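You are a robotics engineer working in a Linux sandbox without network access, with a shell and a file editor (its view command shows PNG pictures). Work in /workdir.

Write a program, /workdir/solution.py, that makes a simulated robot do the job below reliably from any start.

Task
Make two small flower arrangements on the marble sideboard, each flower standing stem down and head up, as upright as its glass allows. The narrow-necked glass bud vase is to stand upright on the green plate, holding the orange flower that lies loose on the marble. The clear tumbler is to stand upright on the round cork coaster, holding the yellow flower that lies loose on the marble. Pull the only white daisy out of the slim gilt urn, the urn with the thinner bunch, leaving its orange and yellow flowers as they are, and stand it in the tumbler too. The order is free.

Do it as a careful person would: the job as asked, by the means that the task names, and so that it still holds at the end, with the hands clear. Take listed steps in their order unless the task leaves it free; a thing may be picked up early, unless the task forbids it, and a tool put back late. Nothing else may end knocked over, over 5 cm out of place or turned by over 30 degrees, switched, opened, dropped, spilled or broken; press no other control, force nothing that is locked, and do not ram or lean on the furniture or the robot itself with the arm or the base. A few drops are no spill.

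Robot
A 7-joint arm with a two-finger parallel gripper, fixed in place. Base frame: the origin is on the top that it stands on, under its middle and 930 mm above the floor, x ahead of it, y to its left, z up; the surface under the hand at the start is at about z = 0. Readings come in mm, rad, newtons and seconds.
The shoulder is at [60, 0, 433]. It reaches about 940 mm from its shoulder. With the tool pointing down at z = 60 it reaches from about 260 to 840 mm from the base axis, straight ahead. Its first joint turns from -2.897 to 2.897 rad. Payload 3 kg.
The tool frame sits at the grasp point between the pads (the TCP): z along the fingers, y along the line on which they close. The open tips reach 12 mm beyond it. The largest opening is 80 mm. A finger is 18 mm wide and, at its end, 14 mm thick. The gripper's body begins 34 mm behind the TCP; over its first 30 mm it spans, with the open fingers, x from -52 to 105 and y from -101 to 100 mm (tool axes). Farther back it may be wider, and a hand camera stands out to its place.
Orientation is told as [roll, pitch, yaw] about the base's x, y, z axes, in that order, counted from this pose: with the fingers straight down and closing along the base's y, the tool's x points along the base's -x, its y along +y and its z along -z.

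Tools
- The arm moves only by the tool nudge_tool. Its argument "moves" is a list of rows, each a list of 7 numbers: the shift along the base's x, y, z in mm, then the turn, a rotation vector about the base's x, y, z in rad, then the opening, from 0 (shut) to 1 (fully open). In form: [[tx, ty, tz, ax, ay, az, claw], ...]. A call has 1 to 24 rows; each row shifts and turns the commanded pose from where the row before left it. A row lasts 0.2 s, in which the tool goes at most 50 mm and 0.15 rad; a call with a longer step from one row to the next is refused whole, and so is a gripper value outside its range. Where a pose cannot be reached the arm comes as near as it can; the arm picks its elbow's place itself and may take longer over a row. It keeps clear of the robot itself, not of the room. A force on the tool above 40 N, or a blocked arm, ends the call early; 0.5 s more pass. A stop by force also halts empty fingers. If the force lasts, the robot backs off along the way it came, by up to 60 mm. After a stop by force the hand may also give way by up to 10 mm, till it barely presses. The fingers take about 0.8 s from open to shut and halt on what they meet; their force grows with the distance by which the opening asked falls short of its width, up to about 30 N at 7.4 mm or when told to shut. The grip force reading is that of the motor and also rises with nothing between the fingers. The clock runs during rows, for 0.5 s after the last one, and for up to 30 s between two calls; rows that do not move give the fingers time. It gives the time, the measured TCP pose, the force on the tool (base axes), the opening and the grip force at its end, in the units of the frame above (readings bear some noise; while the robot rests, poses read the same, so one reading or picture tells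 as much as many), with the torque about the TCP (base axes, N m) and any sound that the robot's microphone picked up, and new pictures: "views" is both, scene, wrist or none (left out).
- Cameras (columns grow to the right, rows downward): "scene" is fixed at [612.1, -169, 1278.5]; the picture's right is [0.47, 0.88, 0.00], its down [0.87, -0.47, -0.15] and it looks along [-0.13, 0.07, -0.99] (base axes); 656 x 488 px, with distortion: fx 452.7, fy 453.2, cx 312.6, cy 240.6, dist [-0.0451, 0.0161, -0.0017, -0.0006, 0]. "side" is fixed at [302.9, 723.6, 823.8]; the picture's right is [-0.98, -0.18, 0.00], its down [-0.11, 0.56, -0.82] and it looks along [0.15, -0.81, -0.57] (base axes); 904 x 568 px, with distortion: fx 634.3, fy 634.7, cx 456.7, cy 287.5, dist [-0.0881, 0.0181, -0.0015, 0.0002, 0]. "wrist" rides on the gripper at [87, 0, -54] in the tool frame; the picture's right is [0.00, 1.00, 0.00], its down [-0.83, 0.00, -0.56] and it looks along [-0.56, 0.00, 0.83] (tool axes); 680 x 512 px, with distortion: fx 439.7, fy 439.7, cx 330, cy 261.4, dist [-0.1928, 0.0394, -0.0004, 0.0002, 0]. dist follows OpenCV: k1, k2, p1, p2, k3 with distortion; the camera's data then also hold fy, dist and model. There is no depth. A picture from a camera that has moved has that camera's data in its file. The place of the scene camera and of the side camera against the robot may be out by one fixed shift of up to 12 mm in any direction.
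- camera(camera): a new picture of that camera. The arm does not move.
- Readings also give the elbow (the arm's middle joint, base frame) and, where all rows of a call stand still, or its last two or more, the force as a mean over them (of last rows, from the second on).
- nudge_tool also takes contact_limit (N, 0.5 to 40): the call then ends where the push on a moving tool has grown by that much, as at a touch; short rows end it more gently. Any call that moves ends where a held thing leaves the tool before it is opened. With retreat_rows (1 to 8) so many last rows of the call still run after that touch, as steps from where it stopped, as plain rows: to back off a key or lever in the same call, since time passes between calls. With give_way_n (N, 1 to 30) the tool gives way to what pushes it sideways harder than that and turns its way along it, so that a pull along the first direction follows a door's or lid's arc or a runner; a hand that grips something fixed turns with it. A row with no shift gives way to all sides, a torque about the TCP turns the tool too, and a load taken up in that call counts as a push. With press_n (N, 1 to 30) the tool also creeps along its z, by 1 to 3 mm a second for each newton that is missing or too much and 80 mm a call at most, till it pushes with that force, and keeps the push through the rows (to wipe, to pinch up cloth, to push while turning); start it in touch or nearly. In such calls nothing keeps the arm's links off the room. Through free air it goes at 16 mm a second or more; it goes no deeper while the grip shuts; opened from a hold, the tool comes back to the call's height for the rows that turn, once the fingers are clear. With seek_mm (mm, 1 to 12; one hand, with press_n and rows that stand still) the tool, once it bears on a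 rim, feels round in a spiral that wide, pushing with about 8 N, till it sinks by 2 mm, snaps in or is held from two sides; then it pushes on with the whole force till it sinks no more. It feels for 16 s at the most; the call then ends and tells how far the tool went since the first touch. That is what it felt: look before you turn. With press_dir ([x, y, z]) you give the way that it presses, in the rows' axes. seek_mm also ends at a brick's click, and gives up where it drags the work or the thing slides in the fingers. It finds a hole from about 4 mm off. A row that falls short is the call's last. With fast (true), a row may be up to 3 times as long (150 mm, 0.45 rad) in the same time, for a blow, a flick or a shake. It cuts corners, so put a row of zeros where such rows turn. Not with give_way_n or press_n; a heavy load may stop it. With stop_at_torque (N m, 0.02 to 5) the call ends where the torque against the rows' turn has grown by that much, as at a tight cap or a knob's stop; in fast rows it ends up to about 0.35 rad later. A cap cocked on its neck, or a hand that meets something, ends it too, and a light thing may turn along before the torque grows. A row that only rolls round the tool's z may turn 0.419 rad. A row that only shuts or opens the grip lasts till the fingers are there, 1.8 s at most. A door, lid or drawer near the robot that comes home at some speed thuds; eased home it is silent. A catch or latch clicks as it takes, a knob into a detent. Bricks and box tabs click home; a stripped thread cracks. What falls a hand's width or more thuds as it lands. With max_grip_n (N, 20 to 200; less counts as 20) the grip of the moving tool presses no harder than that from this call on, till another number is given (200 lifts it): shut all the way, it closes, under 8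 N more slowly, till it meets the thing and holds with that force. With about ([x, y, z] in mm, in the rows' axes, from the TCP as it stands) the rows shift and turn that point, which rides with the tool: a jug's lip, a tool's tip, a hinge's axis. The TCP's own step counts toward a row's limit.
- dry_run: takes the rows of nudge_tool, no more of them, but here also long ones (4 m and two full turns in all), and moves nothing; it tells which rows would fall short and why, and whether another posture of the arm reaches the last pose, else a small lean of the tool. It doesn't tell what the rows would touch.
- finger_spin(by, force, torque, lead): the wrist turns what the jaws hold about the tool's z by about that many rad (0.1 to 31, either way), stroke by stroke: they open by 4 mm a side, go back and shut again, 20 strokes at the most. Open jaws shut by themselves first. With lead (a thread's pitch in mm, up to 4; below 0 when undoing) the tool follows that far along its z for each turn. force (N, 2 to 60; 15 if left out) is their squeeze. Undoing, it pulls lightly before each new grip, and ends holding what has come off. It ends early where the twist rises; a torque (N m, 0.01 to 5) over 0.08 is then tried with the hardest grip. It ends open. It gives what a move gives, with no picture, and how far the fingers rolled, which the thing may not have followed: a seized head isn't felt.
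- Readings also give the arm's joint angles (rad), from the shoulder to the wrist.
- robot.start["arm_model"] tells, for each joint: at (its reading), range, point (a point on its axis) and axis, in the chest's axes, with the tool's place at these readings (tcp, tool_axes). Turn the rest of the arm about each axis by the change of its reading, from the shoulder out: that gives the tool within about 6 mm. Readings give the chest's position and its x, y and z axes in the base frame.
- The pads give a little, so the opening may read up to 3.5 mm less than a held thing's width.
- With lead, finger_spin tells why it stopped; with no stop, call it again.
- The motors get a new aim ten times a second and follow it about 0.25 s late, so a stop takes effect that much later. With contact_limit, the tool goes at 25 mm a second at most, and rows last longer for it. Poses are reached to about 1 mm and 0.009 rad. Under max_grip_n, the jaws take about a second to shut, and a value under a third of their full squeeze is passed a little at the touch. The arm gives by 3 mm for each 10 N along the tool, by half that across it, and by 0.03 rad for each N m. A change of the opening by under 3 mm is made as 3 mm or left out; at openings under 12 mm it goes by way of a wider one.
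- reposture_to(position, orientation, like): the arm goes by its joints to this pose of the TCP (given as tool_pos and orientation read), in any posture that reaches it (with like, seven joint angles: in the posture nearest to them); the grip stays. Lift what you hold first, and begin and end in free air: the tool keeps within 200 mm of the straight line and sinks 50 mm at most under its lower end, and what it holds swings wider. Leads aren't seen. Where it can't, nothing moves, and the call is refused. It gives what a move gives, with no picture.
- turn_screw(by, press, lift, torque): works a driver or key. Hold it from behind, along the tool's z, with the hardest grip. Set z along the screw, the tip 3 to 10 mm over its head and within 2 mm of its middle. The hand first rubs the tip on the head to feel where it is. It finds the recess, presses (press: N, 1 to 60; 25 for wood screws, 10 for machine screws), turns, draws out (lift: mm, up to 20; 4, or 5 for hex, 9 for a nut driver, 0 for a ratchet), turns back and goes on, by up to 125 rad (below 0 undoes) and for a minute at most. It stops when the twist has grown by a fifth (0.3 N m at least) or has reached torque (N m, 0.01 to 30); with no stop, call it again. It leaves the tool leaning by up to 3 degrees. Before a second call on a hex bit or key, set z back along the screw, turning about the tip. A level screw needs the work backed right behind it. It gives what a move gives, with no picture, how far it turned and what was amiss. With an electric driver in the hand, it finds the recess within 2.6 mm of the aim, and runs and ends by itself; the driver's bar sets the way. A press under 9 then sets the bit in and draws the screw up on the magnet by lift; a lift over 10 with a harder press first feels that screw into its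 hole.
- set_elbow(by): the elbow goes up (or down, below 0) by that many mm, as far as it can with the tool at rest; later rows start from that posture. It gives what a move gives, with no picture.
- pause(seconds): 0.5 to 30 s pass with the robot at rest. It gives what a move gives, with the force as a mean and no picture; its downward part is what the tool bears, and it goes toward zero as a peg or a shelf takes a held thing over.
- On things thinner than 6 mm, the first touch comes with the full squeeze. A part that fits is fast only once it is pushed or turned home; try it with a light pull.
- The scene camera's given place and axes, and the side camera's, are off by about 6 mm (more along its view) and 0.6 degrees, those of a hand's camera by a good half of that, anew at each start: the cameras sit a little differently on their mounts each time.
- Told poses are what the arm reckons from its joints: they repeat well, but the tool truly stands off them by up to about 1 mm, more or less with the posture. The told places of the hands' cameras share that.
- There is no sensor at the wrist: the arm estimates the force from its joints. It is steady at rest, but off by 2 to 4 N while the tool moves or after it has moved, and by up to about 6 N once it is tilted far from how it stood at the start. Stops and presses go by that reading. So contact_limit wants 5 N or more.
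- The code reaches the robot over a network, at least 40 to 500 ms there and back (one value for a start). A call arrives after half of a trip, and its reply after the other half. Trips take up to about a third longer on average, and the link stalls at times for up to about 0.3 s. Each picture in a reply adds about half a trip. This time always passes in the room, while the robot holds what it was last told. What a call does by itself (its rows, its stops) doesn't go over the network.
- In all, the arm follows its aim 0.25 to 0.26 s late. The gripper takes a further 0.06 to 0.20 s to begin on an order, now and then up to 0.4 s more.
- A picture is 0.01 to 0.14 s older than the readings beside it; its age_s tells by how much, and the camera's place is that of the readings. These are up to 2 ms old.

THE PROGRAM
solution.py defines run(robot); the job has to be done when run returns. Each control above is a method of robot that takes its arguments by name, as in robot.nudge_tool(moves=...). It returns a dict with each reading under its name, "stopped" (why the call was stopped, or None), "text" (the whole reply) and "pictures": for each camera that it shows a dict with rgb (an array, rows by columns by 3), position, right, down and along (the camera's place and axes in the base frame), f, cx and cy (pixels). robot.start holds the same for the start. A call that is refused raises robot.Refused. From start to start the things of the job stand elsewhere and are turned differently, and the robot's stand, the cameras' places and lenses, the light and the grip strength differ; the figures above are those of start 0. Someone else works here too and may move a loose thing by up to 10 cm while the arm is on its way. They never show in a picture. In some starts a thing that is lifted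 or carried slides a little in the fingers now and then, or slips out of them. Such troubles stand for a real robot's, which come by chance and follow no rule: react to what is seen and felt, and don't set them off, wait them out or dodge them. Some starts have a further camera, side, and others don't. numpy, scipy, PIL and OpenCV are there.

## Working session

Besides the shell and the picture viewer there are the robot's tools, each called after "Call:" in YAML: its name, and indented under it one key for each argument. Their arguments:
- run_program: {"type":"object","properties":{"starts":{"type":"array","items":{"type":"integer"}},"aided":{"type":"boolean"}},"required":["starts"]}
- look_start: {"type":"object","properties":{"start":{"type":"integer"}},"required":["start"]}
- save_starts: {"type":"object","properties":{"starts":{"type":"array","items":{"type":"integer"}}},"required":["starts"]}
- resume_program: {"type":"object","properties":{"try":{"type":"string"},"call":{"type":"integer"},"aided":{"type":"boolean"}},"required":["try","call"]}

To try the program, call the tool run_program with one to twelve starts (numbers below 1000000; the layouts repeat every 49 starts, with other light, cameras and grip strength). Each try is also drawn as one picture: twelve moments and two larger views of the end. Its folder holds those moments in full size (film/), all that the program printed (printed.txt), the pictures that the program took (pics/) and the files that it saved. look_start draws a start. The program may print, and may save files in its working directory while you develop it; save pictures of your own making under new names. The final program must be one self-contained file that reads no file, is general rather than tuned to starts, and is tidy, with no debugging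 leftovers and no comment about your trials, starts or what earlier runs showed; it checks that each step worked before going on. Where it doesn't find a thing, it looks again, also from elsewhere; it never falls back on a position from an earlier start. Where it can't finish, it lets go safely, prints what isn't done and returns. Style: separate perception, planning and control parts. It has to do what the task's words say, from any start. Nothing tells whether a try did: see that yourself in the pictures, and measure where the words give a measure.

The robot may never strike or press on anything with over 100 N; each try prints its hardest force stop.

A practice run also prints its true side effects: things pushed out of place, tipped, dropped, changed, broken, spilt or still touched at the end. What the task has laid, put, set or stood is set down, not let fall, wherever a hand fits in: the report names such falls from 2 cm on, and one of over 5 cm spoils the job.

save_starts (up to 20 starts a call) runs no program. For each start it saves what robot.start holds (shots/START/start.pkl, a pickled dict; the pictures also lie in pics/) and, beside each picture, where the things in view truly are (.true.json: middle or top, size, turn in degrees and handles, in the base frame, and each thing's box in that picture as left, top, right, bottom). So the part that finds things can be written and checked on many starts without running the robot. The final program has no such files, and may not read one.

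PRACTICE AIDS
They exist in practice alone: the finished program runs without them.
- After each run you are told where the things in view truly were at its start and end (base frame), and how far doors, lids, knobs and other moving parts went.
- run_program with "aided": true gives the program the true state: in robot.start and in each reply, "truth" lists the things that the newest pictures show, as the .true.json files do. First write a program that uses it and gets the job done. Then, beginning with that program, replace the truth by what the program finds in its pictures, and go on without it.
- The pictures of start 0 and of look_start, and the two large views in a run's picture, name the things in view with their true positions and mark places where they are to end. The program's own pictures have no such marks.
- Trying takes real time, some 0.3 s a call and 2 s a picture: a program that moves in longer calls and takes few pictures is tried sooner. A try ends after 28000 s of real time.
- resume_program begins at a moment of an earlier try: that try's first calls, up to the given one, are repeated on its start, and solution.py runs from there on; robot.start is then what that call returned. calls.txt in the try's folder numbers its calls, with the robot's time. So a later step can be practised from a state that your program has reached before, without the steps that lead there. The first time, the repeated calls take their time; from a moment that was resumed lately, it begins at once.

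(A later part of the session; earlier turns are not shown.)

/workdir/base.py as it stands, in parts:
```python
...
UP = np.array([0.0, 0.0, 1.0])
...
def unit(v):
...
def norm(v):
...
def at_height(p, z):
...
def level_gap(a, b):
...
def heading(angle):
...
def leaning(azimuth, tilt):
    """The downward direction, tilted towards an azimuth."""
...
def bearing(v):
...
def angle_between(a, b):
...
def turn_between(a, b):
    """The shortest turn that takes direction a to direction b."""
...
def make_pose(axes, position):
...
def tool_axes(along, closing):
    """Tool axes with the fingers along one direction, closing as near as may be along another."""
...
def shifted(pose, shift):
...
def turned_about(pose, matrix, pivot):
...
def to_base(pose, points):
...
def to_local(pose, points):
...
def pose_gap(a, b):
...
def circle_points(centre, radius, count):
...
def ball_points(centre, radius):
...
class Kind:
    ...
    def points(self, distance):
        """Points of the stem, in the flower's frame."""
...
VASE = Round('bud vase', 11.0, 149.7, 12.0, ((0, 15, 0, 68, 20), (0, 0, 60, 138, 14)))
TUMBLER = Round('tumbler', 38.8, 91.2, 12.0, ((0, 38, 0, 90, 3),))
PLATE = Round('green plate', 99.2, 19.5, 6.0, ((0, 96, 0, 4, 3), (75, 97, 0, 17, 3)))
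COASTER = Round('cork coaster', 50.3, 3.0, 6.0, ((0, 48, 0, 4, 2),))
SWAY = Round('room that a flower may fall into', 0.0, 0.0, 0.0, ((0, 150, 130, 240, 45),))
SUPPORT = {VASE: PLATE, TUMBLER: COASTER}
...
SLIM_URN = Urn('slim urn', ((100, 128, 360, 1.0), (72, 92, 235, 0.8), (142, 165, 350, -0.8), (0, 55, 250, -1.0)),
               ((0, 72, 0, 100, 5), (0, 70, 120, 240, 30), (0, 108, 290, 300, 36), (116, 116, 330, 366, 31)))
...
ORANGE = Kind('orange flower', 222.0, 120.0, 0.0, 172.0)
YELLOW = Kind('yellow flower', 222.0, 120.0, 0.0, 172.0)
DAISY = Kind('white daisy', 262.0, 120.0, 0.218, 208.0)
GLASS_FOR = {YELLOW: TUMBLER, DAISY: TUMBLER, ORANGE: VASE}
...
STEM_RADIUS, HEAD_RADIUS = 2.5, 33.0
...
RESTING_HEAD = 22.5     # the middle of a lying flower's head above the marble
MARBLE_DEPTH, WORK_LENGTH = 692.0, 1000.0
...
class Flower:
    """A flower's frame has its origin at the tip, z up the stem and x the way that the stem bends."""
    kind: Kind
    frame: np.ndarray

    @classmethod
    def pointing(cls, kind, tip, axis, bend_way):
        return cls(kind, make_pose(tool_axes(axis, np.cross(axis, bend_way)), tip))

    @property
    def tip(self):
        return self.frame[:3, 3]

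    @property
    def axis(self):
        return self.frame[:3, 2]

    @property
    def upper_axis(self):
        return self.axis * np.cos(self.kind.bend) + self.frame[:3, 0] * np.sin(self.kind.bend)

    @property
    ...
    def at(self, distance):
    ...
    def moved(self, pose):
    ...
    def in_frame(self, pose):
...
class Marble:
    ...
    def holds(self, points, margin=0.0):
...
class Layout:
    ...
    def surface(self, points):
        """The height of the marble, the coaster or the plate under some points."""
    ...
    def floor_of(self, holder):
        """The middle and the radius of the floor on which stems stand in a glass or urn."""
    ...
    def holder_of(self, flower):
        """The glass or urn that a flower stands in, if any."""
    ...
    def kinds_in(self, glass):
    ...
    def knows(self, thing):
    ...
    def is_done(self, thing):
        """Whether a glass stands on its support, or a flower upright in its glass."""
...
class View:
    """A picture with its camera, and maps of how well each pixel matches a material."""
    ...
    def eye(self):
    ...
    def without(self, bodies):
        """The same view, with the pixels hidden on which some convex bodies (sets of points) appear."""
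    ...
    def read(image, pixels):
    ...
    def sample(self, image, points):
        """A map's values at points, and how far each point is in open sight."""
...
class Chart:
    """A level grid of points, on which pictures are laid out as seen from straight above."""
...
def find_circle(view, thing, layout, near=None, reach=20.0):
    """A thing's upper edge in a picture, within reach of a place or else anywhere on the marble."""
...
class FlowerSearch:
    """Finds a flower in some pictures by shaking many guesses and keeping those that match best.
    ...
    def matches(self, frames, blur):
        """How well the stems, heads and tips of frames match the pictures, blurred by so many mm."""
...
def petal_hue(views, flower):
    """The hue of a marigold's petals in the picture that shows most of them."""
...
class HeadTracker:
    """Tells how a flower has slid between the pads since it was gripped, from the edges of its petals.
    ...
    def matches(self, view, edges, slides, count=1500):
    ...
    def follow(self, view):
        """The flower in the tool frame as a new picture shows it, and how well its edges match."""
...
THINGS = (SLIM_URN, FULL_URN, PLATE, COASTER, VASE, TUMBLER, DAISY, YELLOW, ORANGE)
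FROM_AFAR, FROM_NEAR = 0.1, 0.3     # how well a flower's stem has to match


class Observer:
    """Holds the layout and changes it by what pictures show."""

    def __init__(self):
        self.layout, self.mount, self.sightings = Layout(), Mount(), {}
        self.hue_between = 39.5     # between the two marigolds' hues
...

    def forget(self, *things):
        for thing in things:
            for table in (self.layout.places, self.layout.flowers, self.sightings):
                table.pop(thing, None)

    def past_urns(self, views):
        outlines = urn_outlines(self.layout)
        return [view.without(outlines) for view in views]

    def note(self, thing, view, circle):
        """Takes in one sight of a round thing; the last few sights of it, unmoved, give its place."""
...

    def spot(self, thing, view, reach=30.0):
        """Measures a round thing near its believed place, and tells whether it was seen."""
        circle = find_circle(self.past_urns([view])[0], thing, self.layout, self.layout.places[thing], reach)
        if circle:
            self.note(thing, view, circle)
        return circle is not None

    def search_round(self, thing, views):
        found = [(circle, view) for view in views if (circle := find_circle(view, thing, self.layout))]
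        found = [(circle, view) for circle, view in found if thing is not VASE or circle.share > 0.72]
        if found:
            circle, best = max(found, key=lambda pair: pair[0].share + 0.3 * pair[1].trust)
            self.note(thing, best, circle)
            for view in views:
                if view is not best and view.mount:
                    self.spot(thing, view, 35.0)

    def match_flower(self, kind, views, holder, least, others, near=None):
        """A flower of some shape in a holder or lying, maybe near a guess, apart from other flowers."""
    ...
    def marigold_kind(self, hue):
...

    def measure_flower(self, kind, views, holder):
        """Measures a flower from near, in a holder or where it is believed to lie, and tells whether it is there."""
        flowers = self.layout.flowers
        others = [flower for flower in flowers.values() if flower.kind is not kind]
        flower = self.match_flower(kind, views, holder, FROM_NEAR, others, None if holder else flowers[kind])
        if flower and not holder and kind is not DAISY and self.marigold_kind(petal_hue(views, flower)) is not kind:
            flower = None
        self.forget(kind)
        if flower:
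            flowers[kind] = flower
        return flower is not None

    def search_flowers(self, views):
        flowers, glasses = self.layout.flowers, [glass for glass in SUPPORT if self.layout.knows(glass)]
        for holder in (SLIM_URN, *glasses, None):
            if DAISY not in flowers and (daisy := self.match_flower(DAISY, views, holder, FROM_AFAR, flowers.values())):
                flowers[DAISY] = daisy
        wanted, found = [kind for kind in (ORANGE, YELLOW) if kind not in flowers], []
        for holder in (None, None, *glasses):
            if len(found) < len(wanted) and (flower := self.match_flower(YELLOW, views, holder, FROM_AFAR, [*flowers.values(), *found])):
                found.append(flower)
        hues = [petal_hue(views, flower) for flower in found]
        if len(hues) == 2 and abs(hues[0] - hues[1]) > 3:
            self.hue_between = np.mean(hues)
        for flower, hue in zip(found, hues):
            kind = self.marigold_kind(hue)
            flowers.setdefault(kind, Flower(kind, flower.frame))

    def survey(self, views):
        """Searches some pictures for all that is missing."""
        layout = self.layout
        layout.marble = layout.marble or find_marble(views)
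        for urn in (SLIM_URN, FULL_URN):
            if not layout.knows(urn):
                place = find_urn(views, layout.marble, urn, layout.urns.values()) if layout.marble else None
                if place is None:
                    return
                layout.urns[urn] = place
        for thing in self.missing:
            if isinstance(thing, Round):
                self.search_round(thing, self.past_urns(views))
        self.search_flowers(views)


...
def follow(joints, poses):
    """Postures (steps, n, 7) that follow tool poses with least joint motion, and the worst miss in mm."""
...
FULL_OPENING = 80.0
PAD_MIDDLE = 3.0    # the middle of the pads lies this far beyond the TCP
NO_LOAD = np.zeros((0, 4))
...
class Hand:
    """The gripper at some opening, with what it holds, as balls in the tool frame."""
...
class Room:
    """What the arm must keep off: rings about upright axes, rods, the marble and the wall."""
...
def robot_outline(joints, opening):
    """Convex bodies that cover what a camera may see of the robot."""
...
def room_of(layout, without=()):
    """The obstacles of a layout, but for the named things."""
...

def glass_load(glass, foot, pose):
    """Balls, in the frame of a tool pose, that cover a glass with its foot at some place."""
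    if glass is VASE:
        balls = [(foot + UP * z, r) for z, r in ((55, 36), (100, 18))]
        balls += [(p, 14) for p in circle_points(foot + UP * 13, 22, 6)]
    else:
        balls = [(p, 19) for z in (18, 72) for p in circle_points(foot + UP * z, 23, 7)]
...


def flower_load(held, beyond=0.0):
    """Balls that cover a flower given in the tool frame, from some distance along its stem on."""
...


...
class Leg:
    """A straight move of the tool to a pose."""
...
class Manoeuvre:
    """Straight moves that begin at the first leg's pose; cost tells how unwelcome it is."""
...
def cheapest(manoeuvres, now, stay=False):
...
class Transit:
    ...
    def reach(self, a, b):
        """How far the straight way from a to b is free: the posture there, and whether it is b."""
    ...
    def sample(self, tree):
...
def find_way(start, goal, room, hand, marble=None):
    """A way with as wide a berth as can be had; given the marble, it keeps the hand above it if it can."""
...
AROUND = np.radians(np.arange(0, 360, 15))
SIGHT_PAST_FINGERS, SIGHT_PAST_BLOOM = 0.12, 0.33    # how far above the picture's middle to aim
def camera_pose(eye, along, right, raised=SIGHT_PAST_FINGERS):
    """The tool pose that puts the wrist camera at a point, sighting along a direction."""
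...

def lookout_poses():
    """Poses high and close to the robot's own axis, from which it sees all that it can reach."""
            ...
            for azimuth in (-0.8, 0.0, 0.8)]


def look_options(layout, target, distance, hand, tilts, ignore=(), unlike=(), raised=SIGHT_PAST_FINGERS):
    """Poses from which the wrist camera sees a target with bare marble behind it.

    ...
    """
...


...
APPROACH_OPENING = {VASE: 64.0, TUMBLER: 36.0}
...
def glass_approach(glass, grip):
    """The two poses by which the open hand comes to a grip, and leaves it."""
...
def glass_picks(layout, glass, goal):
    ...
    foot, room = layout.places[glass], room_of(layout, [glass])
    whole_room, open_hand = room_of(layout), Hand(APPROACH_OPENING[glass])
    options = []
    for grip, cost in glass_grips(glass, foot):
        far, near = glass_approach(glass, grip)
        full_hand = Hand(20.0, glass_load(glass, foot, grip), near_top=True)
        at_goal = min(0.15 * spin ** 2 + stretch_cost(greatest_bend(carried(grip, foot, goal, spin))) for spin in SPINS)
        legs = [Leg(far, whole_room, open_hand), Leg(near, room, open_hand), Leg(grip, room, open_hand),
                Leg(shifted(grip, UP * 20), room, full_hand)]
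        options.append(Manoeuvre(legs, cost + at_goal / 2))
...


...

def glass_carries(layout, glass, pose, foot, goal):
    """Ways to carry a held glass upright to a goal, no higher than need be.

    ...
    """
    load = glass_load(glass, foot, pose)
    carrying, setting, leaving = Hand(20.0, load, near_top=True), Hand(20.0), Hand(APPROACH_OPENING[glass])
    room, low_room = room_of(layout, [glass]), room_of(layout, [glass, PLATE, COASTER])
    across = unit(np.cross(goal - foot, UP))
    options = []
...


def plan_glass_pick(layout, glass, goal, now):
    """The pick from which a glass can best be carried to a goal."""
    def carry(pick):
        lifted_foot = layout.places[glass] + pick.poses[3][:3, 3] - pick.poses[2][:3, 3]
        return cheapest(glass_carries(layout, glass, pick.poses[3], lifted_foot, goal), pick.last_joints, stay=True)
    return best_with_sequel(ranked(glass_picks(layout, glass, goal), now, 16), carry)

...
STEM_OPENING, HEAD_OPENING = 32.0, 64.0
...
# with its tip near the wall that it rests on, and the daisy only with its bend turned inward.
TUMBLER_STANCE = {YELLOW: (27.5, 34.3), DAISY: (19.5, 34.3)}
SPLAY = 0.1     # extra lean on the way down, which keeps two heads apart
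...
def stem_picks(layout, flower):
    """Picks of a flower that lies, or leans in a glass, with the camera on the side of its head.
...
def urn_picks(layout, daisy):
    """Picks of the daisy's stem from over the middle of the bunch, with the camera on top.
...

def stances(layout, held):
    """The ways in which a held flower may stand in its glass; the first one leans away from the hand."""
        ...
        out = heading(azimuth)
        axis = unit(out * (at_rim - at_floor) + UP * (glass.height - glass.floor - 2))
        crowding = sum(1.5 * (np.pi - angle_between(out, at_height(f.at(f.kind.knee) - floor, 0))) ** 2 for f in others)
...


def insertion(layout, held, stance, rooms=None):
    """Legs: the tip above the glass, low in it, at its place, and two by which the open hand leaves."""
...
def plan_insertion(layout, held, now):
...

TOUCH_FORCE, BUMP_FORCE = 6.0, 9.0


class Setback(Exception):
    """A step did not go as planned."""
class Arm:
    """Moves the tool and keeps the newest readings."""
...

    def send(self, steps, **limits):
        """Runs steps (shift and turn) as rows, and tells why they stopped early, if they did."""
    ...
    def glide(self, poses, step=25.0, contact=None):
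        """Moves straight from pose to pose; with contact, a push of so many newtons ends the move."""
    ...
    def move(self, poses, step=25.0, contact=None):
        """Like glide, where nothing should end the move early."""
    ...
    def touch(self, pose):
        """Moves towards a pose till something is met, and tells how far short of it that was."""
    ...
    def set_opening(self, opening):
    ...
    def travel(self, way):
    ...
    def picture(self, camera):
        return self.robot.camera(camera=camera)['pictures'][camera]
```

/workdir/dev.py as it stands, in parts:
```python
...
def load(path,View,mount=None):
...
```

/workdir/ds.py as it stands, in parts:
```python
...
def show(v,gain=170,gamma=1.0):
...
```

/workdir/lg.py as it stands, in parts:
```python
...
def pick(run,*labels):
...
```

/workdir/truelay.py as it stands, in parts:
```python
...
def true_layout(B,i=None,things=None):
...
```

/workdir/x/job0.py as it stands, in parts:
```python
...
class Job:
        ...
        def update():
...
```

View /workdir/v/a.png

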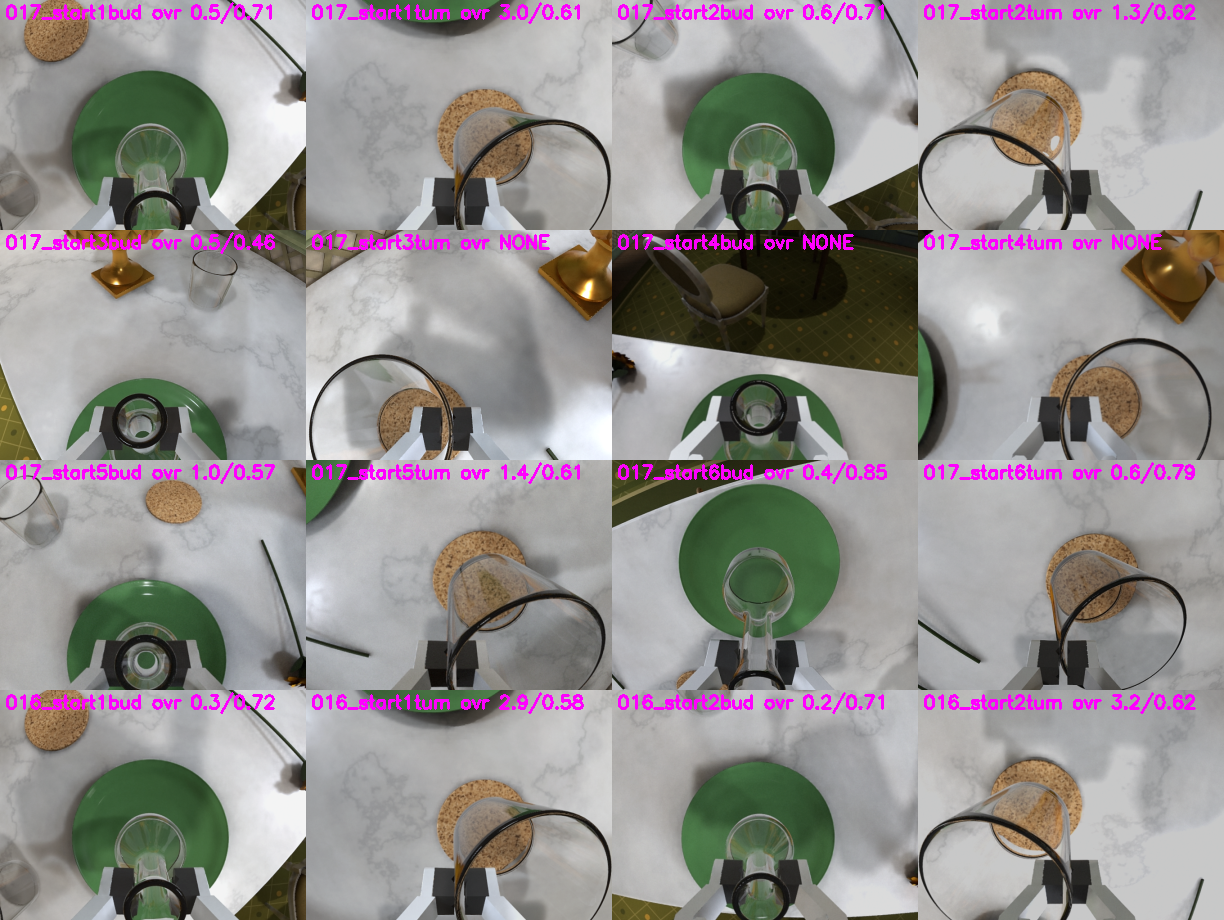

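```bash
cd /workdir; cat > sub.py <<'E'
def sub(path,pairs):
    s=open(path).read()
    for a,b in pairs:
        assert a in s,(path,a)
        s=s.replace(a,b)
    open(path,'w').write(s)
def cut(path,start,end,new):
    s=open(path).read(); a=s.index(start); b=len(s) if end is None else s.index(end,a)
    open(path,'w').write(s[:a]+new+s[b:])
E
python3 - <<'E'
from sub import *
cut('src/28_observer.py','    def forget(','    def past_urns','''    def forget(self, *things):
        for thing in things:
            for table in (self.layout.urns, self.layout.places, self.layout.flowers, self.sightings):
                table.pop(thing, None)

''')
cut('src/28_observer.py','    def spot(','    def search_round','''    def spot(self, thing, view, reach=CLOSE_BY):
        """Measures a round thing within reach of its believed place, and tells whether it was seen."""
        for limit in sorted({CLOSE_BY, reach}):
            circle = find_circle(self.past_urns([view])[0], thing, self.layout, self.layout.places[thing], limit)
            if circle and (limit == CLOSE_BY or is_plain(circle, thing)):
                self.note(thing, view, circle)
                return True
        return False

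    def lies_still(self, support, view):
        """Whether a half hidden support still shows its colour where it is believed to be."""
        ring = circle_points(self.layout.places[support] + UP * support.height, 0.85 * support.radius, 48)
        colour, seen = view.sample(view.glaze if support is PLATE else view.cork, ring)
        return ((colour > 0.35) * seen).sum() >= 0.75 * seen.sum()

''')
sub('src/28_observer.py',[("""if (circle := find_circle(view, thing, self.layout))]
        found = [(circle, view) for circle, view in found if thing is not VASE or circle.share > 0.72]
""","""if (circle := find_circle(view, thing, self.layout)) and is_plain(circle, thing)]
"""),("self.spot(thing, view, 35.0)","self.spot(thing, view)"),
("FROM_AFAR, FROM_NEAR = 0.1, 0.3     # how well a flower's stem has to match\n",'''FROM_AFAR, FROM_NEAR = 0.1, 0.3     # how well a flower's stem has to match
CLOSE_BY, SHIFTED = 30.0, 130.0     # how far off a thing is looked for: as measured, and as someone may have moved it


def is_plain(circle, thing):
    """Whether a circle can be trusted by itself: veins in the marble may look like a part of the vase's rim."""
    return thing is not VASE or circle.share > 0.72
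''')])
cut('src/28_observer.py','    def measure_flower','    def survey','''    def measure_flower(self, kind, views, holder):
        """Measures a flower from near, in a holder or else lying, and tells whether it was seen."""
        flowers = self.layout.flowers
        others = [flower for flower in flowers.values() if flower.kind is not kind]
        if holder:
            flower = self.match_flower(kind, views, holder, FROM_NEAR, others)
        else:
            flower = (self.match_flower(kind, views, None, FROM_NEAR, others, flowers[kind])
                      or self.match_flower(kind, views[-1:], None, FROM_NEAR, others))
            if flower and kind is not DAISY and self.marigold_kind(petal_hue(views, flower)) is not kind:
                return False
        if flower:
            flowers[kind] = flower
        return flower is not None

    def shows_flower(self, flower, view):
        """Whether a picture from close by shows a flower where it is believed to be."""
        holder = self.layout.holder_of(flower)
        stem, head = FlowerSearch([view], self.layout, flower.kind, holder, flower.head).matches(flower.frame[None], 4.0)[:2, 0]
        return head > 0.25 and (stem > 0.2 or flower.kind is DAISY)

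    def search_flowers(self, views):
        flowers = self.layout.flowers
        for kind, holder in ((DAISY, SLIM_URN), (DAISY, TUMBLER), (YELLOW, TUMBLER), (ORANGE, VASE), (DAISY, None)):
            if kind not in flowers and (holder is None or self.layout.knows(holder)):
                if flower := self.match_flower(kind, views, holder, FROM_AFAR, flowers.values()):
                    flowers[kind] = flower
        lying = []
        for kind in (ORANGE, YELLOW):
            if kind not in flowers and (flower := self.match_flower(kind, views, None, FROM_AFAR, [*flowers.values(), *lying])):
                lying.append(flower)
        hues = [petal_hue(views, flower) for flower in lying]
        if len(hues) == 2 and abs(hues[0] - hues[1]) > 3:
            self.hue_between = np.mean(hues)
        for flower, hue in zip(lying, hues):
            kind = self.marigold_kind(hue)
            flowers.setdefault(kind, Flower(kind, flower.frame))

''')
cut('src/32_room.py','def glass_load','def flower_load','''def blind_room():
    """What is kept clear of while the room is unknown: all but a narrow space high round the robot."""
    return Room(rings=[(0, 0, 260, 1500, 0, 450, 20), (0, 0, 490, 1500, 0, 1500, 20)])


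def glass_load(layout, glass, pose):
    """Balls, in the frame of a tool pose, that cover a glass and the heads of the flowers in it."""
    foot = layout.places[glass]
    if glass is VASE:
        balls = [(foot + UP * z, r) for z, r in ((55, 36), (100, 18))]
        balls += [(p, 14) for p in circle_points(foot + UP * 13, 22, 6)]
    else:
        balls = [(p, 19) for z in (18, 72) for p in circle_points(foot + UP * z, 23, 7)]
    heads = [(layout.flowers[kind].head, HEAD_RADIUS - 8) for kind in layout.kinds_in(glass)]
    return np.array([(*to_local(pose, centre), radius) for centre, radius in heads + balls])


''')
cut('src/36_moves.py','def lookout_poses','def look_options','''def lookout_pose(azimuth):
    """A pose high and close to the robot's own axis, from which it sees as far as it can reach."""
    return camera_pose(heading(azimuth) * 270 + UP * 800, leaning(azimuth, 0.42), heading(azimuth), 0.15)


''')
sub('src/36_moves.py',[("""    whole_room, open_hand = room_of(layout), Hand(APPROACH_OPENING[glass])
""","""    whole_room, free_room = room_of(layout), room_of(layout, [glass, *layout.kinds_in(glass)])
    open_hand = Hand(APPROACH_OPENING[glass])
"""),("glass_load(glass, foot, grip), near_top","glass_load(layout, glass, grip), near_top"),("Leg(shifted(grip, UP * 20), room, full_hand)]","Leg(shifted(grip, UP * 20), free_room, full_hand)]"),
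("def glass_carries(layout, glass, pose, foot, goal):","def glass_carries(layout, glass, load, pose, foot, goal):"),
("    load = glass_load(glass, foot, pose)\n",""),
("    room, low_room = room_of(layout, [glass]), room_of(layout, [glass, PLATE, COASTER])\n","    aloft = [glass, *layout.kinds_in(glass)]\n    room, low_room = room_of(layout, aloft), room_of(layout, [*aloft, PLATE, COASTER])\n"),
("""        lifted_foot = layout.places[glass] + pick.poses[3][:3, 3] - pick.poses[2][:3, 3]
        return cheapest(glass_carries(layout, glass, pick.poses[3], lifted_foot, goal), pick.last_joints, stay=True)
""","""        grip, lifted = pick.poses[2:]
        foot = layout.places[glass] + lifted[:3, 3] - grip[:3, 3]
        carries = glass_carries(layout, glass, glass_load(layout, glass, grip), lifted, foot, goal)
        return cheapest(carries, pick.last_joints, stay=True)
"""),
("YELLOW: (27.5, 34.3)","YELLOW: (28.0, 34.3)"),
("(glass.height - glass.floor - 2))","(glass.height - glass.floor - 1))"),
("def stances(",'''def realigned(poses, old, new):
    """Poses that were planned round one estimate of a flower, moved to another."""
    hold = old.at(old.kind.hold)
    motion = shifted(turned_about(np.eye(4), turn_between(old.upper_axis, new.upper_axis), hold), new.at(new.kind.hold) - hold)
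    return [motion @ pose for pose in poses]


def pinched(held):
    """A flower in the tool frame, once the closing pads have turned and pushed its stem into their plane."""
    stem = held.upper_axis
    between = held.head + stem * ((UP * PAD_MIDDLE - held.head) @ stem)
    motion = turned_about(np.eye(4), turn_between(stem, stem * [1, 0, 1]), between)
    return held.moved(shifted(motion, -between * [0, 1, 0]))


def stances(''')])
s=open('src/36_moves.py').read().rstrip('\n')+'''


def retreats(layout, pose):
    """Ways to draw back on the level, out from under a flower that might sink after the hand, and then to rise."""
    room, hand, options = room_of(layout), Hand(HEAD_OPENING), []
    for aside in (0.0, 0.35, -0.35, 0.7, -0.7):
        for length in (150.0, 110.0, 70.0, 20.0):
            away = shifted(pose, heading(bearing(-pose[:3, 2]) + aside) * length)
            legs = [Leg(pose, room, Hand(STEM_OPENING)), Leg(away, room, hand), Leg(shifted(away, UP * 130), room, hand)]
            options.append(Manoeuvre(legs, 2 * aside ** 2 + (150 - length) / 30))
    return options


def lay_downs(layout, held):
    """Ways to lay a held flower on the bare marble. Legs: above its place, at it, the open hand risen."""
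    room, full = room_of(layout), Hand(5.0, flower_load(held), near_top=True)
    in_tool, span = tool_axes(held.head - held.tip, np.array([0, 1.0, 0])), norm(held.head - held.tip)
    options = []
    for tip in Chart.over(layout.marble, 90.0).points.reshape(-1, 3) + UP * STEM_RADIUS:
        for azimuth in AROUND[::3]:
            chord = heading(azimuth) * span + UP * (RESTING_HEAD - STEM_RADIUS)
            if layout.marble.holds([tip, tip + chord], 90).all():
                axes = tool_axes(chord, heading(azimuth - np.pi / 2)) @ in_tool.T
                down = make_pose(axes, tip - axes @ held.tip)
                above = shifted(down, UP * 70)
                options.append(Manoeuvre([Leg(above, room, full), Leg(down, room, full), Leg(above, room, Hand(STEM_OPENING))]))
    return options


'''
open('src/36_moves.py','w').write(s)
sub('src/40_control.py',[("""        return self.robot.camera(camera=camera)['pictures'][camera]
""","""        self.reading = self.robot.camera(camera=camera)
        return self.reading['pictures'][camera]
"""),("""    def send(self""","""    @property
    def grips(self):
        return self.asked_opening == 0 and self.opening > EMPTY_OPENING

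    def send(self"""),("TOUCH_FORCE, BUMP_FORCE = 6.0, 9.0\n","TOUCH_FORCE, BUMP_FORCE = 6.0, 9.0\nEMPTY_OPENING = 0.5\n")])
E
cat > src/50_job.py <<'E'
# =============================================================================
# The job: going places and looking
# =============================================================================

# Tilts of the line of sight, each with its cost.
FROM_ABOVE = ((0.0, 0.0), (0.3, 0.2), (0.6, 1.0))
STEEPLY = ((0.3, 0.0), (0.55, 0.3), (0.8, 1.0))
ASLANT = ((0.8, 0.0), (0.6, 0.5), (1.0, 0.5))
SPARE_LOOKS = 2


def required(plan, what):
    if plan is None:
        raise Setback(f'no way was found to {what}')
    return plan


class Looker:
    """Takes the arm along free ways, and to where its camera sees what has to be measured."""

    def __init__(self, robot):
        self.arm, self.observer = Arm(robot), Observer()
        self.layout = self.observer.layout
        self.held = None        # the glass, or the kind of flower, that is in the hand
        self.load = NO_LOAD
        self.inspected = set()  # the glasses that were seen closely since the hand last took or left anything

    @property
    def hand(self):
        return Hand(max(self.arm.asked_opening, 5.0), self.load)

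    @property
    def knows_room(self):
        return len(self.layout.urns) == 2

    @property
    def room(self):
        return room_of(self.layout) if self.knows_room else blind_room()

    def begin(self, manoeuvre, what):
        """Takes the arm to the posture in which a manoeuvre begins."""
        goal = required(manoeuvre, what).joints
        over = self.layout.marble if self.held else None
        self.arm.travel(required(find_way(self.arm.joints, goal, self.room, self.hand, over), what))
        return manoeuvre

    def view(self, camera='wrist'):
        view = View(self.arm.picture(camera), self.observer.mount if camera == 'wrist' else None)
        return view.without(robot_outline(self.arm.joints, self.arm.opening))

    def look(self, target, distance, tilts, ignore=(), unlike=()):
        raised = SIGHT_PAST_BLOOM if self.held else SIGHT_PAST_FINGERS
        options = look_options(self.layout, target, distance, self.hand, tilts, ignore, unlike, raised)
        self.begin(cheapest(options, self.arm.joints), 'a place to look from')
        view = self.view()
        return view.without([ball_points(to_base(self.arm.pose, self.load[-1, :3]), HEAD_RADIUS)]) if self.held else view

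    def go_to_lookout(self, azimuth):
        self.begin(cheapest([Manoeuvre([Leg(lookout_pose(azimuth), self.room, self.hand)])], self.arm.joints), 'a lookout')

    def surveys(self):
        """Sets of pictures of the whole marble: from the lookouts, then from nearer and from other sides."""
        if not self.knows_room:
            pose = self.arm.pose
            self.arm.move([make_pose(pose[:3, :3], heading(bearing(pose[:3, 3])) * 330 + UP * 680)], 40.0)
        views = []
        for azimuths in ((-0.8, 0.0, 0.8), (1.2, 0.4, -0.4, -1.2)):
            if not views or not self.knows_room:
                for azimuth in azimuths:
                    self.go_to_lookout(azimuth)
                    views += [self.view()] if views else [self.view(), self.view('scene')]
                yield views
        for tilts in (STEEPLY, ASLANT) if self.knows_room else ():
            marble = self.layout.marble
            for ahead in (250.0, 500.0, 750.0):
                target, views = marble.along * ahead + marble.outward * (marble.front - 0.45 * MARBLE_DEPTH), []
                for _ in range(2):
                    views.append(self.look(target + UP * 60, 480.0, tilts, unlike=views))
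                yield views

    def search(self, _):
        """Looks for all that is missing."""
        for views in self.surveys():
            self.observer.survey(views)
            if not self.observer.missing:
                return
        raise Setback('not found: ' + ', '.join(thing.name for thing in self.observer.missing))

    def locate(self, thing, looks, rise=0.0, distance=250.0, tilts=STEEPLY):
        """Measures a round thing in so many close looks, with more from elsewhere if it doesn't show or has moved."""
        layout, views, good = self.layout, [], []
        while len(good) < looks:
            if len(views) >= looks + SPARE_LOOKS:
                self.observer.forget(thing, *layout.kinds_in(thing))
                raise Setback(f'the {thing.name} is not where it was')
            place, contents = layout.places[thing], layout.kinds_in(thing)
            views.append(self.look(place + UP * (thing.height + rise), distance, tilts, [thing, SWAY, *contents], views))
            if self.observer.spot(thing, views[-1], SHIFTED):
                shift = at_height(layout.places[thing] - place, 0)
                good = (good if norm(shift) < CLOSE_BY else []) + views[-1:]
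                layout.flowers.update({kind: layout.flowers[kind].moved(shifted(np.eye(4), shift)) for kind in contents})
        return good

    def study(self, kind, holder, views, looks):
        """Measures a flower in at least so many pictures, with more from elsewhere if it doesn't show."""
        views = list(views)
        while len(views) < looks or not self.observer.measure_flower(kind, views, holder):
            if len(views) >= looks + SPARE_LOOKS:
                self.observer.forget(kind, *[SLIM_URN] * (holder is SLIM_URN))
                raise Setback(f'the {kind.name} is not where it was')
            flower = self.layout.flowers[kind]
            if holder is SLIM_URN:
                views.append(self.look(flower.head, 230.0, ASLANT if views else STEEPLY, [kind, holder], views))
            elif holder:
                views.append(self.look(flower.at(150), 330.0, ASLANT, [kind, holder, SWAY], views))
            else:
                views.append(self.look(flower.at(125), 330.0, FROM_ABOVE, [kind], views))
        return views

    def inspect(self, glass):
        """Measures a glass, its support and the flowers in it from two sides."""
        layout = self.layout
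        kinds = [kind for kind in (DAISY, YELLOW, ORANGE) if kind in layout.kinds_in(glass)]
        views = self.locate(glass, 2, 150.0 - glass.height, 380.0, ASLANT) if kinds else self.locate(glass, 2)
        support = SUPPORT[glass]
        if layout.is_done(glass) and not any([self.observer.spot(support, view) for view in views]):
            self.locate(support, 1)
        try:
            for kind in kinds:
                self.study(kind, glass, views, 2)
        finally:
            if glass is TUMBLER:
                self.observer.forget(SWAY)
        self.inspected.add(glass)


# =============================================================================
# The job: taking and leaving things
# =============================================================================

LEAST_HEAD_MATCH = 0.07
TOUCH_RANGE = 7.0       # how much higher or lower than planned a thing may come to rest


class Handler(Looker):
    """Picks up and sets down glasses and flowers, and checks each stage."""

    def __init__(self, robot):
        super().__init__(robot)
        self.way_out = []       # poses that lead the hand out of where it is
        self.foot = self.origin = self.riders = None    # of a held glass: its foot in the tool frame, its last place, its flowers
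        self.tracker = self.flower = None               # of a held flower: its pose in the tool frame

    def take(self, thing, load):
        self.arm.set_opening(0.0)
        self.inspected.clear()
        if not self.arm.grips:
            raise Setback(f'the fingers missed the {thing.name}')
        self.held, self.load = thing, load
        self.observer.forget(*self.layout.kinds_in(thing), thing)

    def let_go(self, opening):
        self.arm.set_opening(opening)
        self.held, self.load = None, NO_LOAD

    def back_out(self):
        """After a setback: opens the hand if nothing is in it, and leaves the way it came."""
        if self.arm.asked_opening == 0 and not (self.held and self.arm.grips):
            self.let_go(APPROACH_OPENING.get(self.held, STEM_OPENING))
        self.arm.glide(self.way_out, 8.0, BUMP_FORCE)
        self.way_out = []

    def pick_glass(self, glass):
        arm, layout, support = self.arm, self.layout, SUPPORT[glass]
        arm.set_opening(APPROACH_OPENING[glass])
        self.locate(support, 1, tilts=FROM_ABOVE, distance=330.0)
        if layout.kinds_in(glass):
            self.inspect(glass)
        else:
            self.locate(glass, 2 if glass is VASE else 1)
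        if layout.is_done(glass):
            return
        planned = layout.places[glass]
        plan = plan_glass_pick(layout, glass, layout.places[support] + UP * support.floor, arm.joints)
        poses = self.begin(plan, f'take the {glass.name}').poses
        self.way_out = poses[:1]
        for pose in poses[1:3]:
            if not self.observer.spot(glass, self.view(), SHIFTED) or level_gap(layout.places[glass], planned) > 12:
                raise Setback(f'the {glass.name} has moved')
            self.way_out.insert(0, arm.pose)
            arm.move([shifted(pose, layout.places[glass] - planned)], 6.0, BUMP_FORCE)
        self.origin, self.foot = layout.places[glass], to_local(arm.pose, layout.places[glass])
        self.riders = [layout.flowers[kind].in_frame(arm.pose) for kind in layout.kinds_in(glass)]
        self.take(glass, glass_load(layout, glass, arm.pose))
        self.way_out = []
        arm.move([shifted(arm.pose, UP * 20)], 8.0)

    def carry_glass(self, glass, goal):
        arm = self.arm
        carries = glass_carries(self.layout, glass, self.load, arm.pose, to_base(arm.pose, self.foot), goal)
        arm.move(required(cheapest(carries, arm.joints, stay=True), f'carry the {glass.name}').poses[1:-3], 20.0)
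        if not arm.grips:
            raise Setback(f'the {glass.name} has slipped')

    def lower_glass(self, glass):
        """Sets the held glass down where it is, and leaves it."""
        arm, layout = self.arm, self.layout
        foot = to_base(arm.pose, self.foot)
        place = at_height(foot, layout.surface(foot))
        if arm.touch(shifted(arm.pose, place - foot - UP * 2 * TOUCH_RANGE)) is None:
            raise Setback(f'the {glass.name} met nothing to stand on')
        self.let_go(APPROACH_OPENING[glass])
        layout.places[glass] = place
        layout.flowers.update({rider.kind: rider.moved(arm.pose) for rider in self.riders})
        far, near = glass_approach(glass, arm.pose)
        self.way_out = [far]
        arm.move([near, far], 10.0)
        self.way_out = []
        self.observer.spot(glass, self.view())

    def place_glass(self, glass):
        support = SUPPORT[glass]
        self.carry_glass(glass, self.layout.places[support] + UP * support.floor)
        view = self.view()
        if not self.observer.lies_still(support, view):
            if not self.observer.spot(support, view, SHIFTED):
                self.observer.forget(support)
            if not self.layout.knows(support) or level_gap(self.layout.places[support], to_base(self.arm.pose, self.foot)) > 6:
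                raise Setback(f'the {support.name} has moved')
        self.lower_glass(glass)

    def put_glass_back(self, glass):
        self.carry_glass(glass, self.origin)
        self.lower_glass(glass)

    def pick_flower(self, kind):
        arm, layout = self.arm, self.layout
        arm.set_opening(STEM_OPENING)
        holder = layout.holder_of(layout.flowers[kind])
        views = self.study(kind, holder, [], 1 if holder is None and kind is not DAISY else 2)
        if layout.is_done(kind):
            return
        planned = layout.flowers[kind]
        picks = urn_picks(layout, planned) if holder is SLIM_URN else stem_picks(layout, planned)
        poses = self.begin(cheapest(picks, arm.joints), f'take the {kind.name}').poses
        views.append(self.view())
        if not self.observer.shows_flower(planned, views[-1]) or not self.observer.measure_flower(kind, views, holder):
            raise Setback(f'the {kind.name} has moved')
        flower = layout.flowers[kind]
        poses = realigned(poses, planned, flower)
        self.way_out = poses[:1]
        arm.move(poses[:2], 5.0, BUMP_FORCE)
        self.take(kind, flower_load(flower.in_frame(arm.pose)))
        view = self.view()
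        self.flower = pinched(flower.in_frame(arm.pose))
        self.tracker = HeadTracker(view, arm.pose, self.flower)
        self.way_out = poses[2:]
        arm.move(poses[2:3], 6.0)
        self.way_out = poses[3:]
        arm.move(poses[3:], 15.0)
        self.way_out = []

    def follow_flower(self):
        """Measures anew how the held flower sits between the fingers."""
        flower, match = self.tracker.follow(self.view())
        if match < LEAST_HEAD_MATCH or not self.arm.grips:
            raise Setback(f'the {self.held.name} has slipped')
        self.flower, self.load = flower, flower_load(flower)

    def steer(self, stance, stage, rise=0.0):
        """Takes the held flower to a stage of its insertion, and again if it slid on the way."""
        for _ in range(4):
            goal = shifted(insertion(self.layout, self.flower, stance).poses[stage], UP * rise)
            distance, angle = pose_gap(self.arm.pose, goal)
            if distance < 2.0 and angle < 0.015:
                return
            self.arm.move([goal], 5.0, BUMP_FORCE)
            self.follow_flower()

    def insert_flower(self, kind):
        arm, layout, glass = self.arm, self.layout, GLASS_FOR[kind]
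        self.follow_flower()
        self.locate(glass, 1, distance=330.0 if layout.kinds_in(glass) else 250.0)
        self.follow_flower()
        stance = self.begin(plan_insertion(layout, self.flower, arm.joints), f'the {glass.name}').note
        self.follow_flower()
        self.steer(stance, 0)
        self.way_out = [arm.pose]
        self.steer(stance, 1)
        self.way_out.insert(0, arm.pose)
        self.steer(stance, 2, 5.0)
        short = arm.touch(shifted(arm.pose, -UP * (5.0 + TOUCH_RANGE)))
        if short is None:
            raise Setback(f'the {kind.name} did not meet the floor of the {glass.name}')
        self.follow_flower()
        layout.flowers[kind] = self.flower.moved(arm.pose)
        self.let_go(STEM_OPENING)
        self.withdraw(glass)

    def withdraw(self, glass):
        """Takes the open hand away from a flower that it has stood in a glass."""
        arm, layout = self.arm, self.layout
        self.way_out = [shifted(arm.pose, -unit(at_height(arm.pose[:3, 2], 0)) * 55)]
        arm.move(self.way_out, 8.0)
        self.way_out = [shifted(arm.pose, UP * 130)]
        retreat = cheapest(retreats(layout, arm.pose), arm.joints, stay=True)
        if glass is TUMBLER:
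            layout.places[SWAY] = layout.places[glass]
        arm.set_opening(HEAD_OPENING)
        arm.move(retreat.poses[1:] if retreat else self.way_out, 15.0)
        self.way_out = []

    def lay_flower_down(self, kind):
        arm = self.arm
        poses = self.begin(cheapest(lay_downs(self.layout, self.flower), arm.joints), f'lay the {kind.name} down').poses
        self.way_out = poses[2:]
        arm.touch(shifted(poses[1], -UP * 3))
        self.layout.flowers[kind] = self.flower.moved(arm.pose)
        self.let_go(STEM_OPENING)
        self.back_out()

    def lower_flower(self, kind):
        """The last resort: lets go of a flower once it has met whatever is below it."""
        above = self.arm.pose
        self.arm.touch(make_pose(above[:3, :3], at_height(above[:3, 3], RESTING_HEAD)))
        self.let_go(STEM_OPENING)
        self.arm.glide([above], 10.0, BUMP_FORCE)


# =============================================================================
# The job: choosing the next step
# =============================================================================

MOST_STEPS = 60


class Job(Handler):
    """Does whatever the layout still lacks, step by step, till all is seen to be in place."""

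    def __init__(self, robot):
        super().__init__(robot)
        self.tries, self.failures = Counter(), Counter()

    def wanted_steps(self):
        """The steps that would help now, the most pressing first: a method, its thing, and how often it may be tried."""
        layout, held, missing = self.layout, self.held, self.observer.missing
        if held in SUPPORT:
            steps = [(self.place_glass, held, 3)] * layout.knows(SUPPORT[held])
            return steps + [(self.put_glass_back, held, 1), (self.lower_glass, held, 2)]
        if held:
            steps = [(self.insert_flower, held, 3)] * layout.knows(GLASS_FOR[held])
            return steps + [(self.lay_flower_down, held, 2), (self.lower_flower, held, 1)]
        steps = [(self.inspect, TUMBLER, 2)] * (layout.knows(SWAY) and layout.knows(TUMBLER))
        steps += [(self.search, frozenset(missing), 2)] * bool(missing)
        if not self.knows_room:
            return steps
        for glass, support in SUPPORT.items():
            if layout.knows(glass) and layout.knows(support) and not layout.is_done(glass):
                steps.append((self.pick_glass, glass, 5))
        for kind, glass in GLASS_FOR.items():
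            if layout.knows(kind) and layout.knows(glass) and not layout.is_done(kind):
                steps.append((self.pick_flower, kind, 5) if glass in self.inspected else (self.inspect, glass, 2))
        return steps + [(self.inspect, glass, 2) for glass in SUPPORT if layout.knows(glass) and glass not in self.inspected]

    def next_step(self):
        return next(((method, thing) for method, thing, most in self.wanted_steps() if self.tries[method, thing] < most), None)

    def attempt(self, method, thing):
        self.tries[method, thing] += 1
        try:
            method(thing)
        except Setback as setback:
            print(f'Setback: {setback}.')
            self.back_out()
            return
        if method in (self.pick_glass, self.pick_flower):
            self.tries = Counter({step: count for step, count in self.tries.items() if step[0] in (self.pick_glass, self.pick_flower)})
        elif method in (self.inspect, self.search):
            del self.tries[method, thing]

    def run(self):
        for count in range(2 * MOST_STEPS):
            step = self.next_step()
            if step is None or (count >= MOST_STEPS and not self.held):
                break
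            self.attempt(*step)
        self.let_go(FULL_OPENING)
        self.attempt(self.go_to_lookout, 0.0)
        undone = [f'the {thing.name} does not stand upright {"on" if thing in SUPPORT else "in"} the {goal.name}'
                  for thing, goal in {**SUPPORT, **GLASS_FOR}.items() if not self.layout.is_done(thing)]
        print('Not done: ' + '; '.join(undone) + '.' if undone else 'Both arrangements are made.')


def run(robot):
    Job(robot).run()
E
cat > x/devwrap.py <<'E'


# ---- development logging ----
import pickle, sys, time, traceback
np.set_printoptions(precision=1,suppress=True,linewidth=220)
_out=open('dev.txt','w'); _log=[]; _true={}; _J=[None]
def print(*a):
    _out.write(' '.join(str(x) for x in a)+'\n'); _out.flush()
def _t(): return _J[0].arm.reading['time_s']
def _truth(r):
    t=r.get('truth') if hasattr(r,'get') else None
    return [] if t is None else t['things'] if isinstance(t,dict) else t
_KEEP=('bud vase','tumbler','side plate','coaster','silk daisy','spare silk marigold')
_pic=Arm.picture
def _picture(self,camera):
    p=_pic(self,camera); f=sys._getframe(2); names=[]
    while f and f.f_code.co_name not in('_attempt','run'): names.append(f.f_code.co_name); f=f.f_back
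    names=[n for n in names if n not in('attempt','wrapped')]
    j=_J[0]; th=[t for t in _truth(self.reading) if t['name'] in _KEEP]
    _log.append(dict(label=f'{len(_log)} '+'<'.join(names[:2]),camera=camera,pose=self.pose,opening=self.opening,joints=self.joints,things=th,t=_t(),
        held=j.held and j.held.name,flower=None if j.flower is None else j.flower.frame,mount=j.observer.mount.error.copy(),
        marble=j.layout.marble and (j.layout.marble.outward,j.layout.marble.front),urns={k.name:v for k,v in j.layout.urns.items()},places={k.name:v for k,v in j.layout.places.items()},flowers={k.name:v.frame for k,v in j.layout.flowers.items()}))
    print(f'   [{_log[-1]["label"]}] t {_t():.0f} open {self.opening}')
    for t in th:
        if t['name'] in _KEEP[:4] and ('centre' in t or t['name'] in _KEEP[2:4]):
            c=np.array(t.get('centre',t.get('top')),float); old=_true.get(t['name']); _true[t['name']]=c
            if j.held and j.held.name==t['name']: print('      true in hand',to_local(self.pose,c),'tilt',t.get('tilt'))
            elif old is not None and level_gap(old,c)>2.5: print('      CHANGED',t['name'],old,'->',c,t.get('tilt'))
    return p
Arm.picture=_picture
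def _wrap(cls,name,show):
    f=getattr(cls,name)
    def wrapped(self,*a,**k):
        r=f(self,*a,**k); show(self,r,*a,**k); return r
    setattr(cls,name,wrapped)
_N={VASE:'bud vase',TUMBLER:'tumbler',PLATE:'side plate',COASTER:'coaster'}
def _deg(f): return round(np.degrees(angle_between(f.axis,UP)),1)
def _near(p):
    th=[t for t in _log[-1]['things'] if 'silk' in t['name'] and 'centre' in t]
    if not th: return ''
    t=min(th,key=lambda t:norm(t['centre']-p)); return f"true tilt {t.get('tilt')} off {p-t['centre']}"
_wrap(Observer,'spot',lambda s,r,thing,view,reach=0: print('      spot',thing.name,r,s.layout.places[thing],'err',(s.layout.places[thing]-_true[_N[thing]])[:2] if _N[thing] in _true else ''))
_wrap(Observer,'lies_still',lambda s,r,*a: print('      lies_still',r))
_wrap(Observer,'shows_flower',lambda s,r,*a: print('      shows_flower',r))
_wrap(FlowerSearch,'best',lambda s,r,*a: print('      match',s.kind.name,s.holder and s.holder.name,len(s.views),f'{r[1]:.2f} {r[2]:.2f}',*(() if r[0] is None else ('tilt',_deg(r[0]),'tip',r[0].tip-(s.layout.floor_of(s.holder)[0] if s.holder else 0),_near(r[0].at(114.5)) if r[2]>.2 else ''))))
_wrap(HeadTracker,'follow',lambda s,r,*a: print('      track',s.slide*[1,1,57.3,57.3,100],f'{r[1]:.2f} tilt',_deg(r[0].moved(_J[0].arm.pose)),_near(r[0].moved(_J[0].arm.pose).at(114.5))))
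_wrap(Arm,'touch',lambda s,r,*a: print('      touch',r and round(r,1),s.reading['stopped']))
_wrap(Looker,'begin',lambda s,r,m,what: (m.cost>2.5 or np.abs(s.arm.joints-m.joints).max()>.15) and print('      begin',what,f'cost {m.cost:.1f} posture off {np.abs(s.arm.joints-m.joints).max():.2f}'))
_att=Job.attempt
def _attempt(self,method,thing):
    print(f'{method.__name__} {getattr(thing,"name","")} t {_t():.0f} cpu {time.process_time():.0f} mount {self.observer.mount.error*[1,1,1,57,57,57]}')
    _att(self,method,thing)
Job.attempt=_attempt
def run(robot):
    _J[0]=j=Job(robot)
    try: j.run()
    except Exception: print(traceback.format_exc())
    finally: print('END t',_t()); pickle.dump(_log,open('log.pkl','wb'))
E
cat > build.sh <<'E'
#!/bin/sh
cd /workdir; cat src/[0-9]*.py > base.py
if [ "$1" = final ]; then cp base.py solution.py; else cat base.py x/devwrap.py $1 > solution.py; fi
python3 -c "import ast;ast.parse(open('solution.py').read())"
E
chmod +x build.sh; ./build.sh; python3 -m pyflakes base.py 2>/dev/null; python3 - <<'E'
from ds import *
L,F=true_layout(B,1)
held=B.Flower.pointing(B.YELLOW,[-172,0,3.],[1.,0,0],[0,0,1.]); L.flowers.pop(B.YELLOW)
t0=time.time(); o=B.lay_downs(L,held); m=B.cheapest(o,np.array([-0.309, -0.4, -0.482, 1.96, -0.182, 1.539, -0.752])); print(len(o),time.time()-t0,m.cost,m.poses[1],held.moved(m.poses[1]).head)
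E
```

```text
390 0.1303880214691162 0.7547272816908284 [[  0.    1.    0.  420. ]
 [  1.   -0.    0.1  -4. ]
 [  0.1  -0.   -1.   20.9]
 [  0.    0.    0.    1. ]] [420.   46.1  22.4]
```

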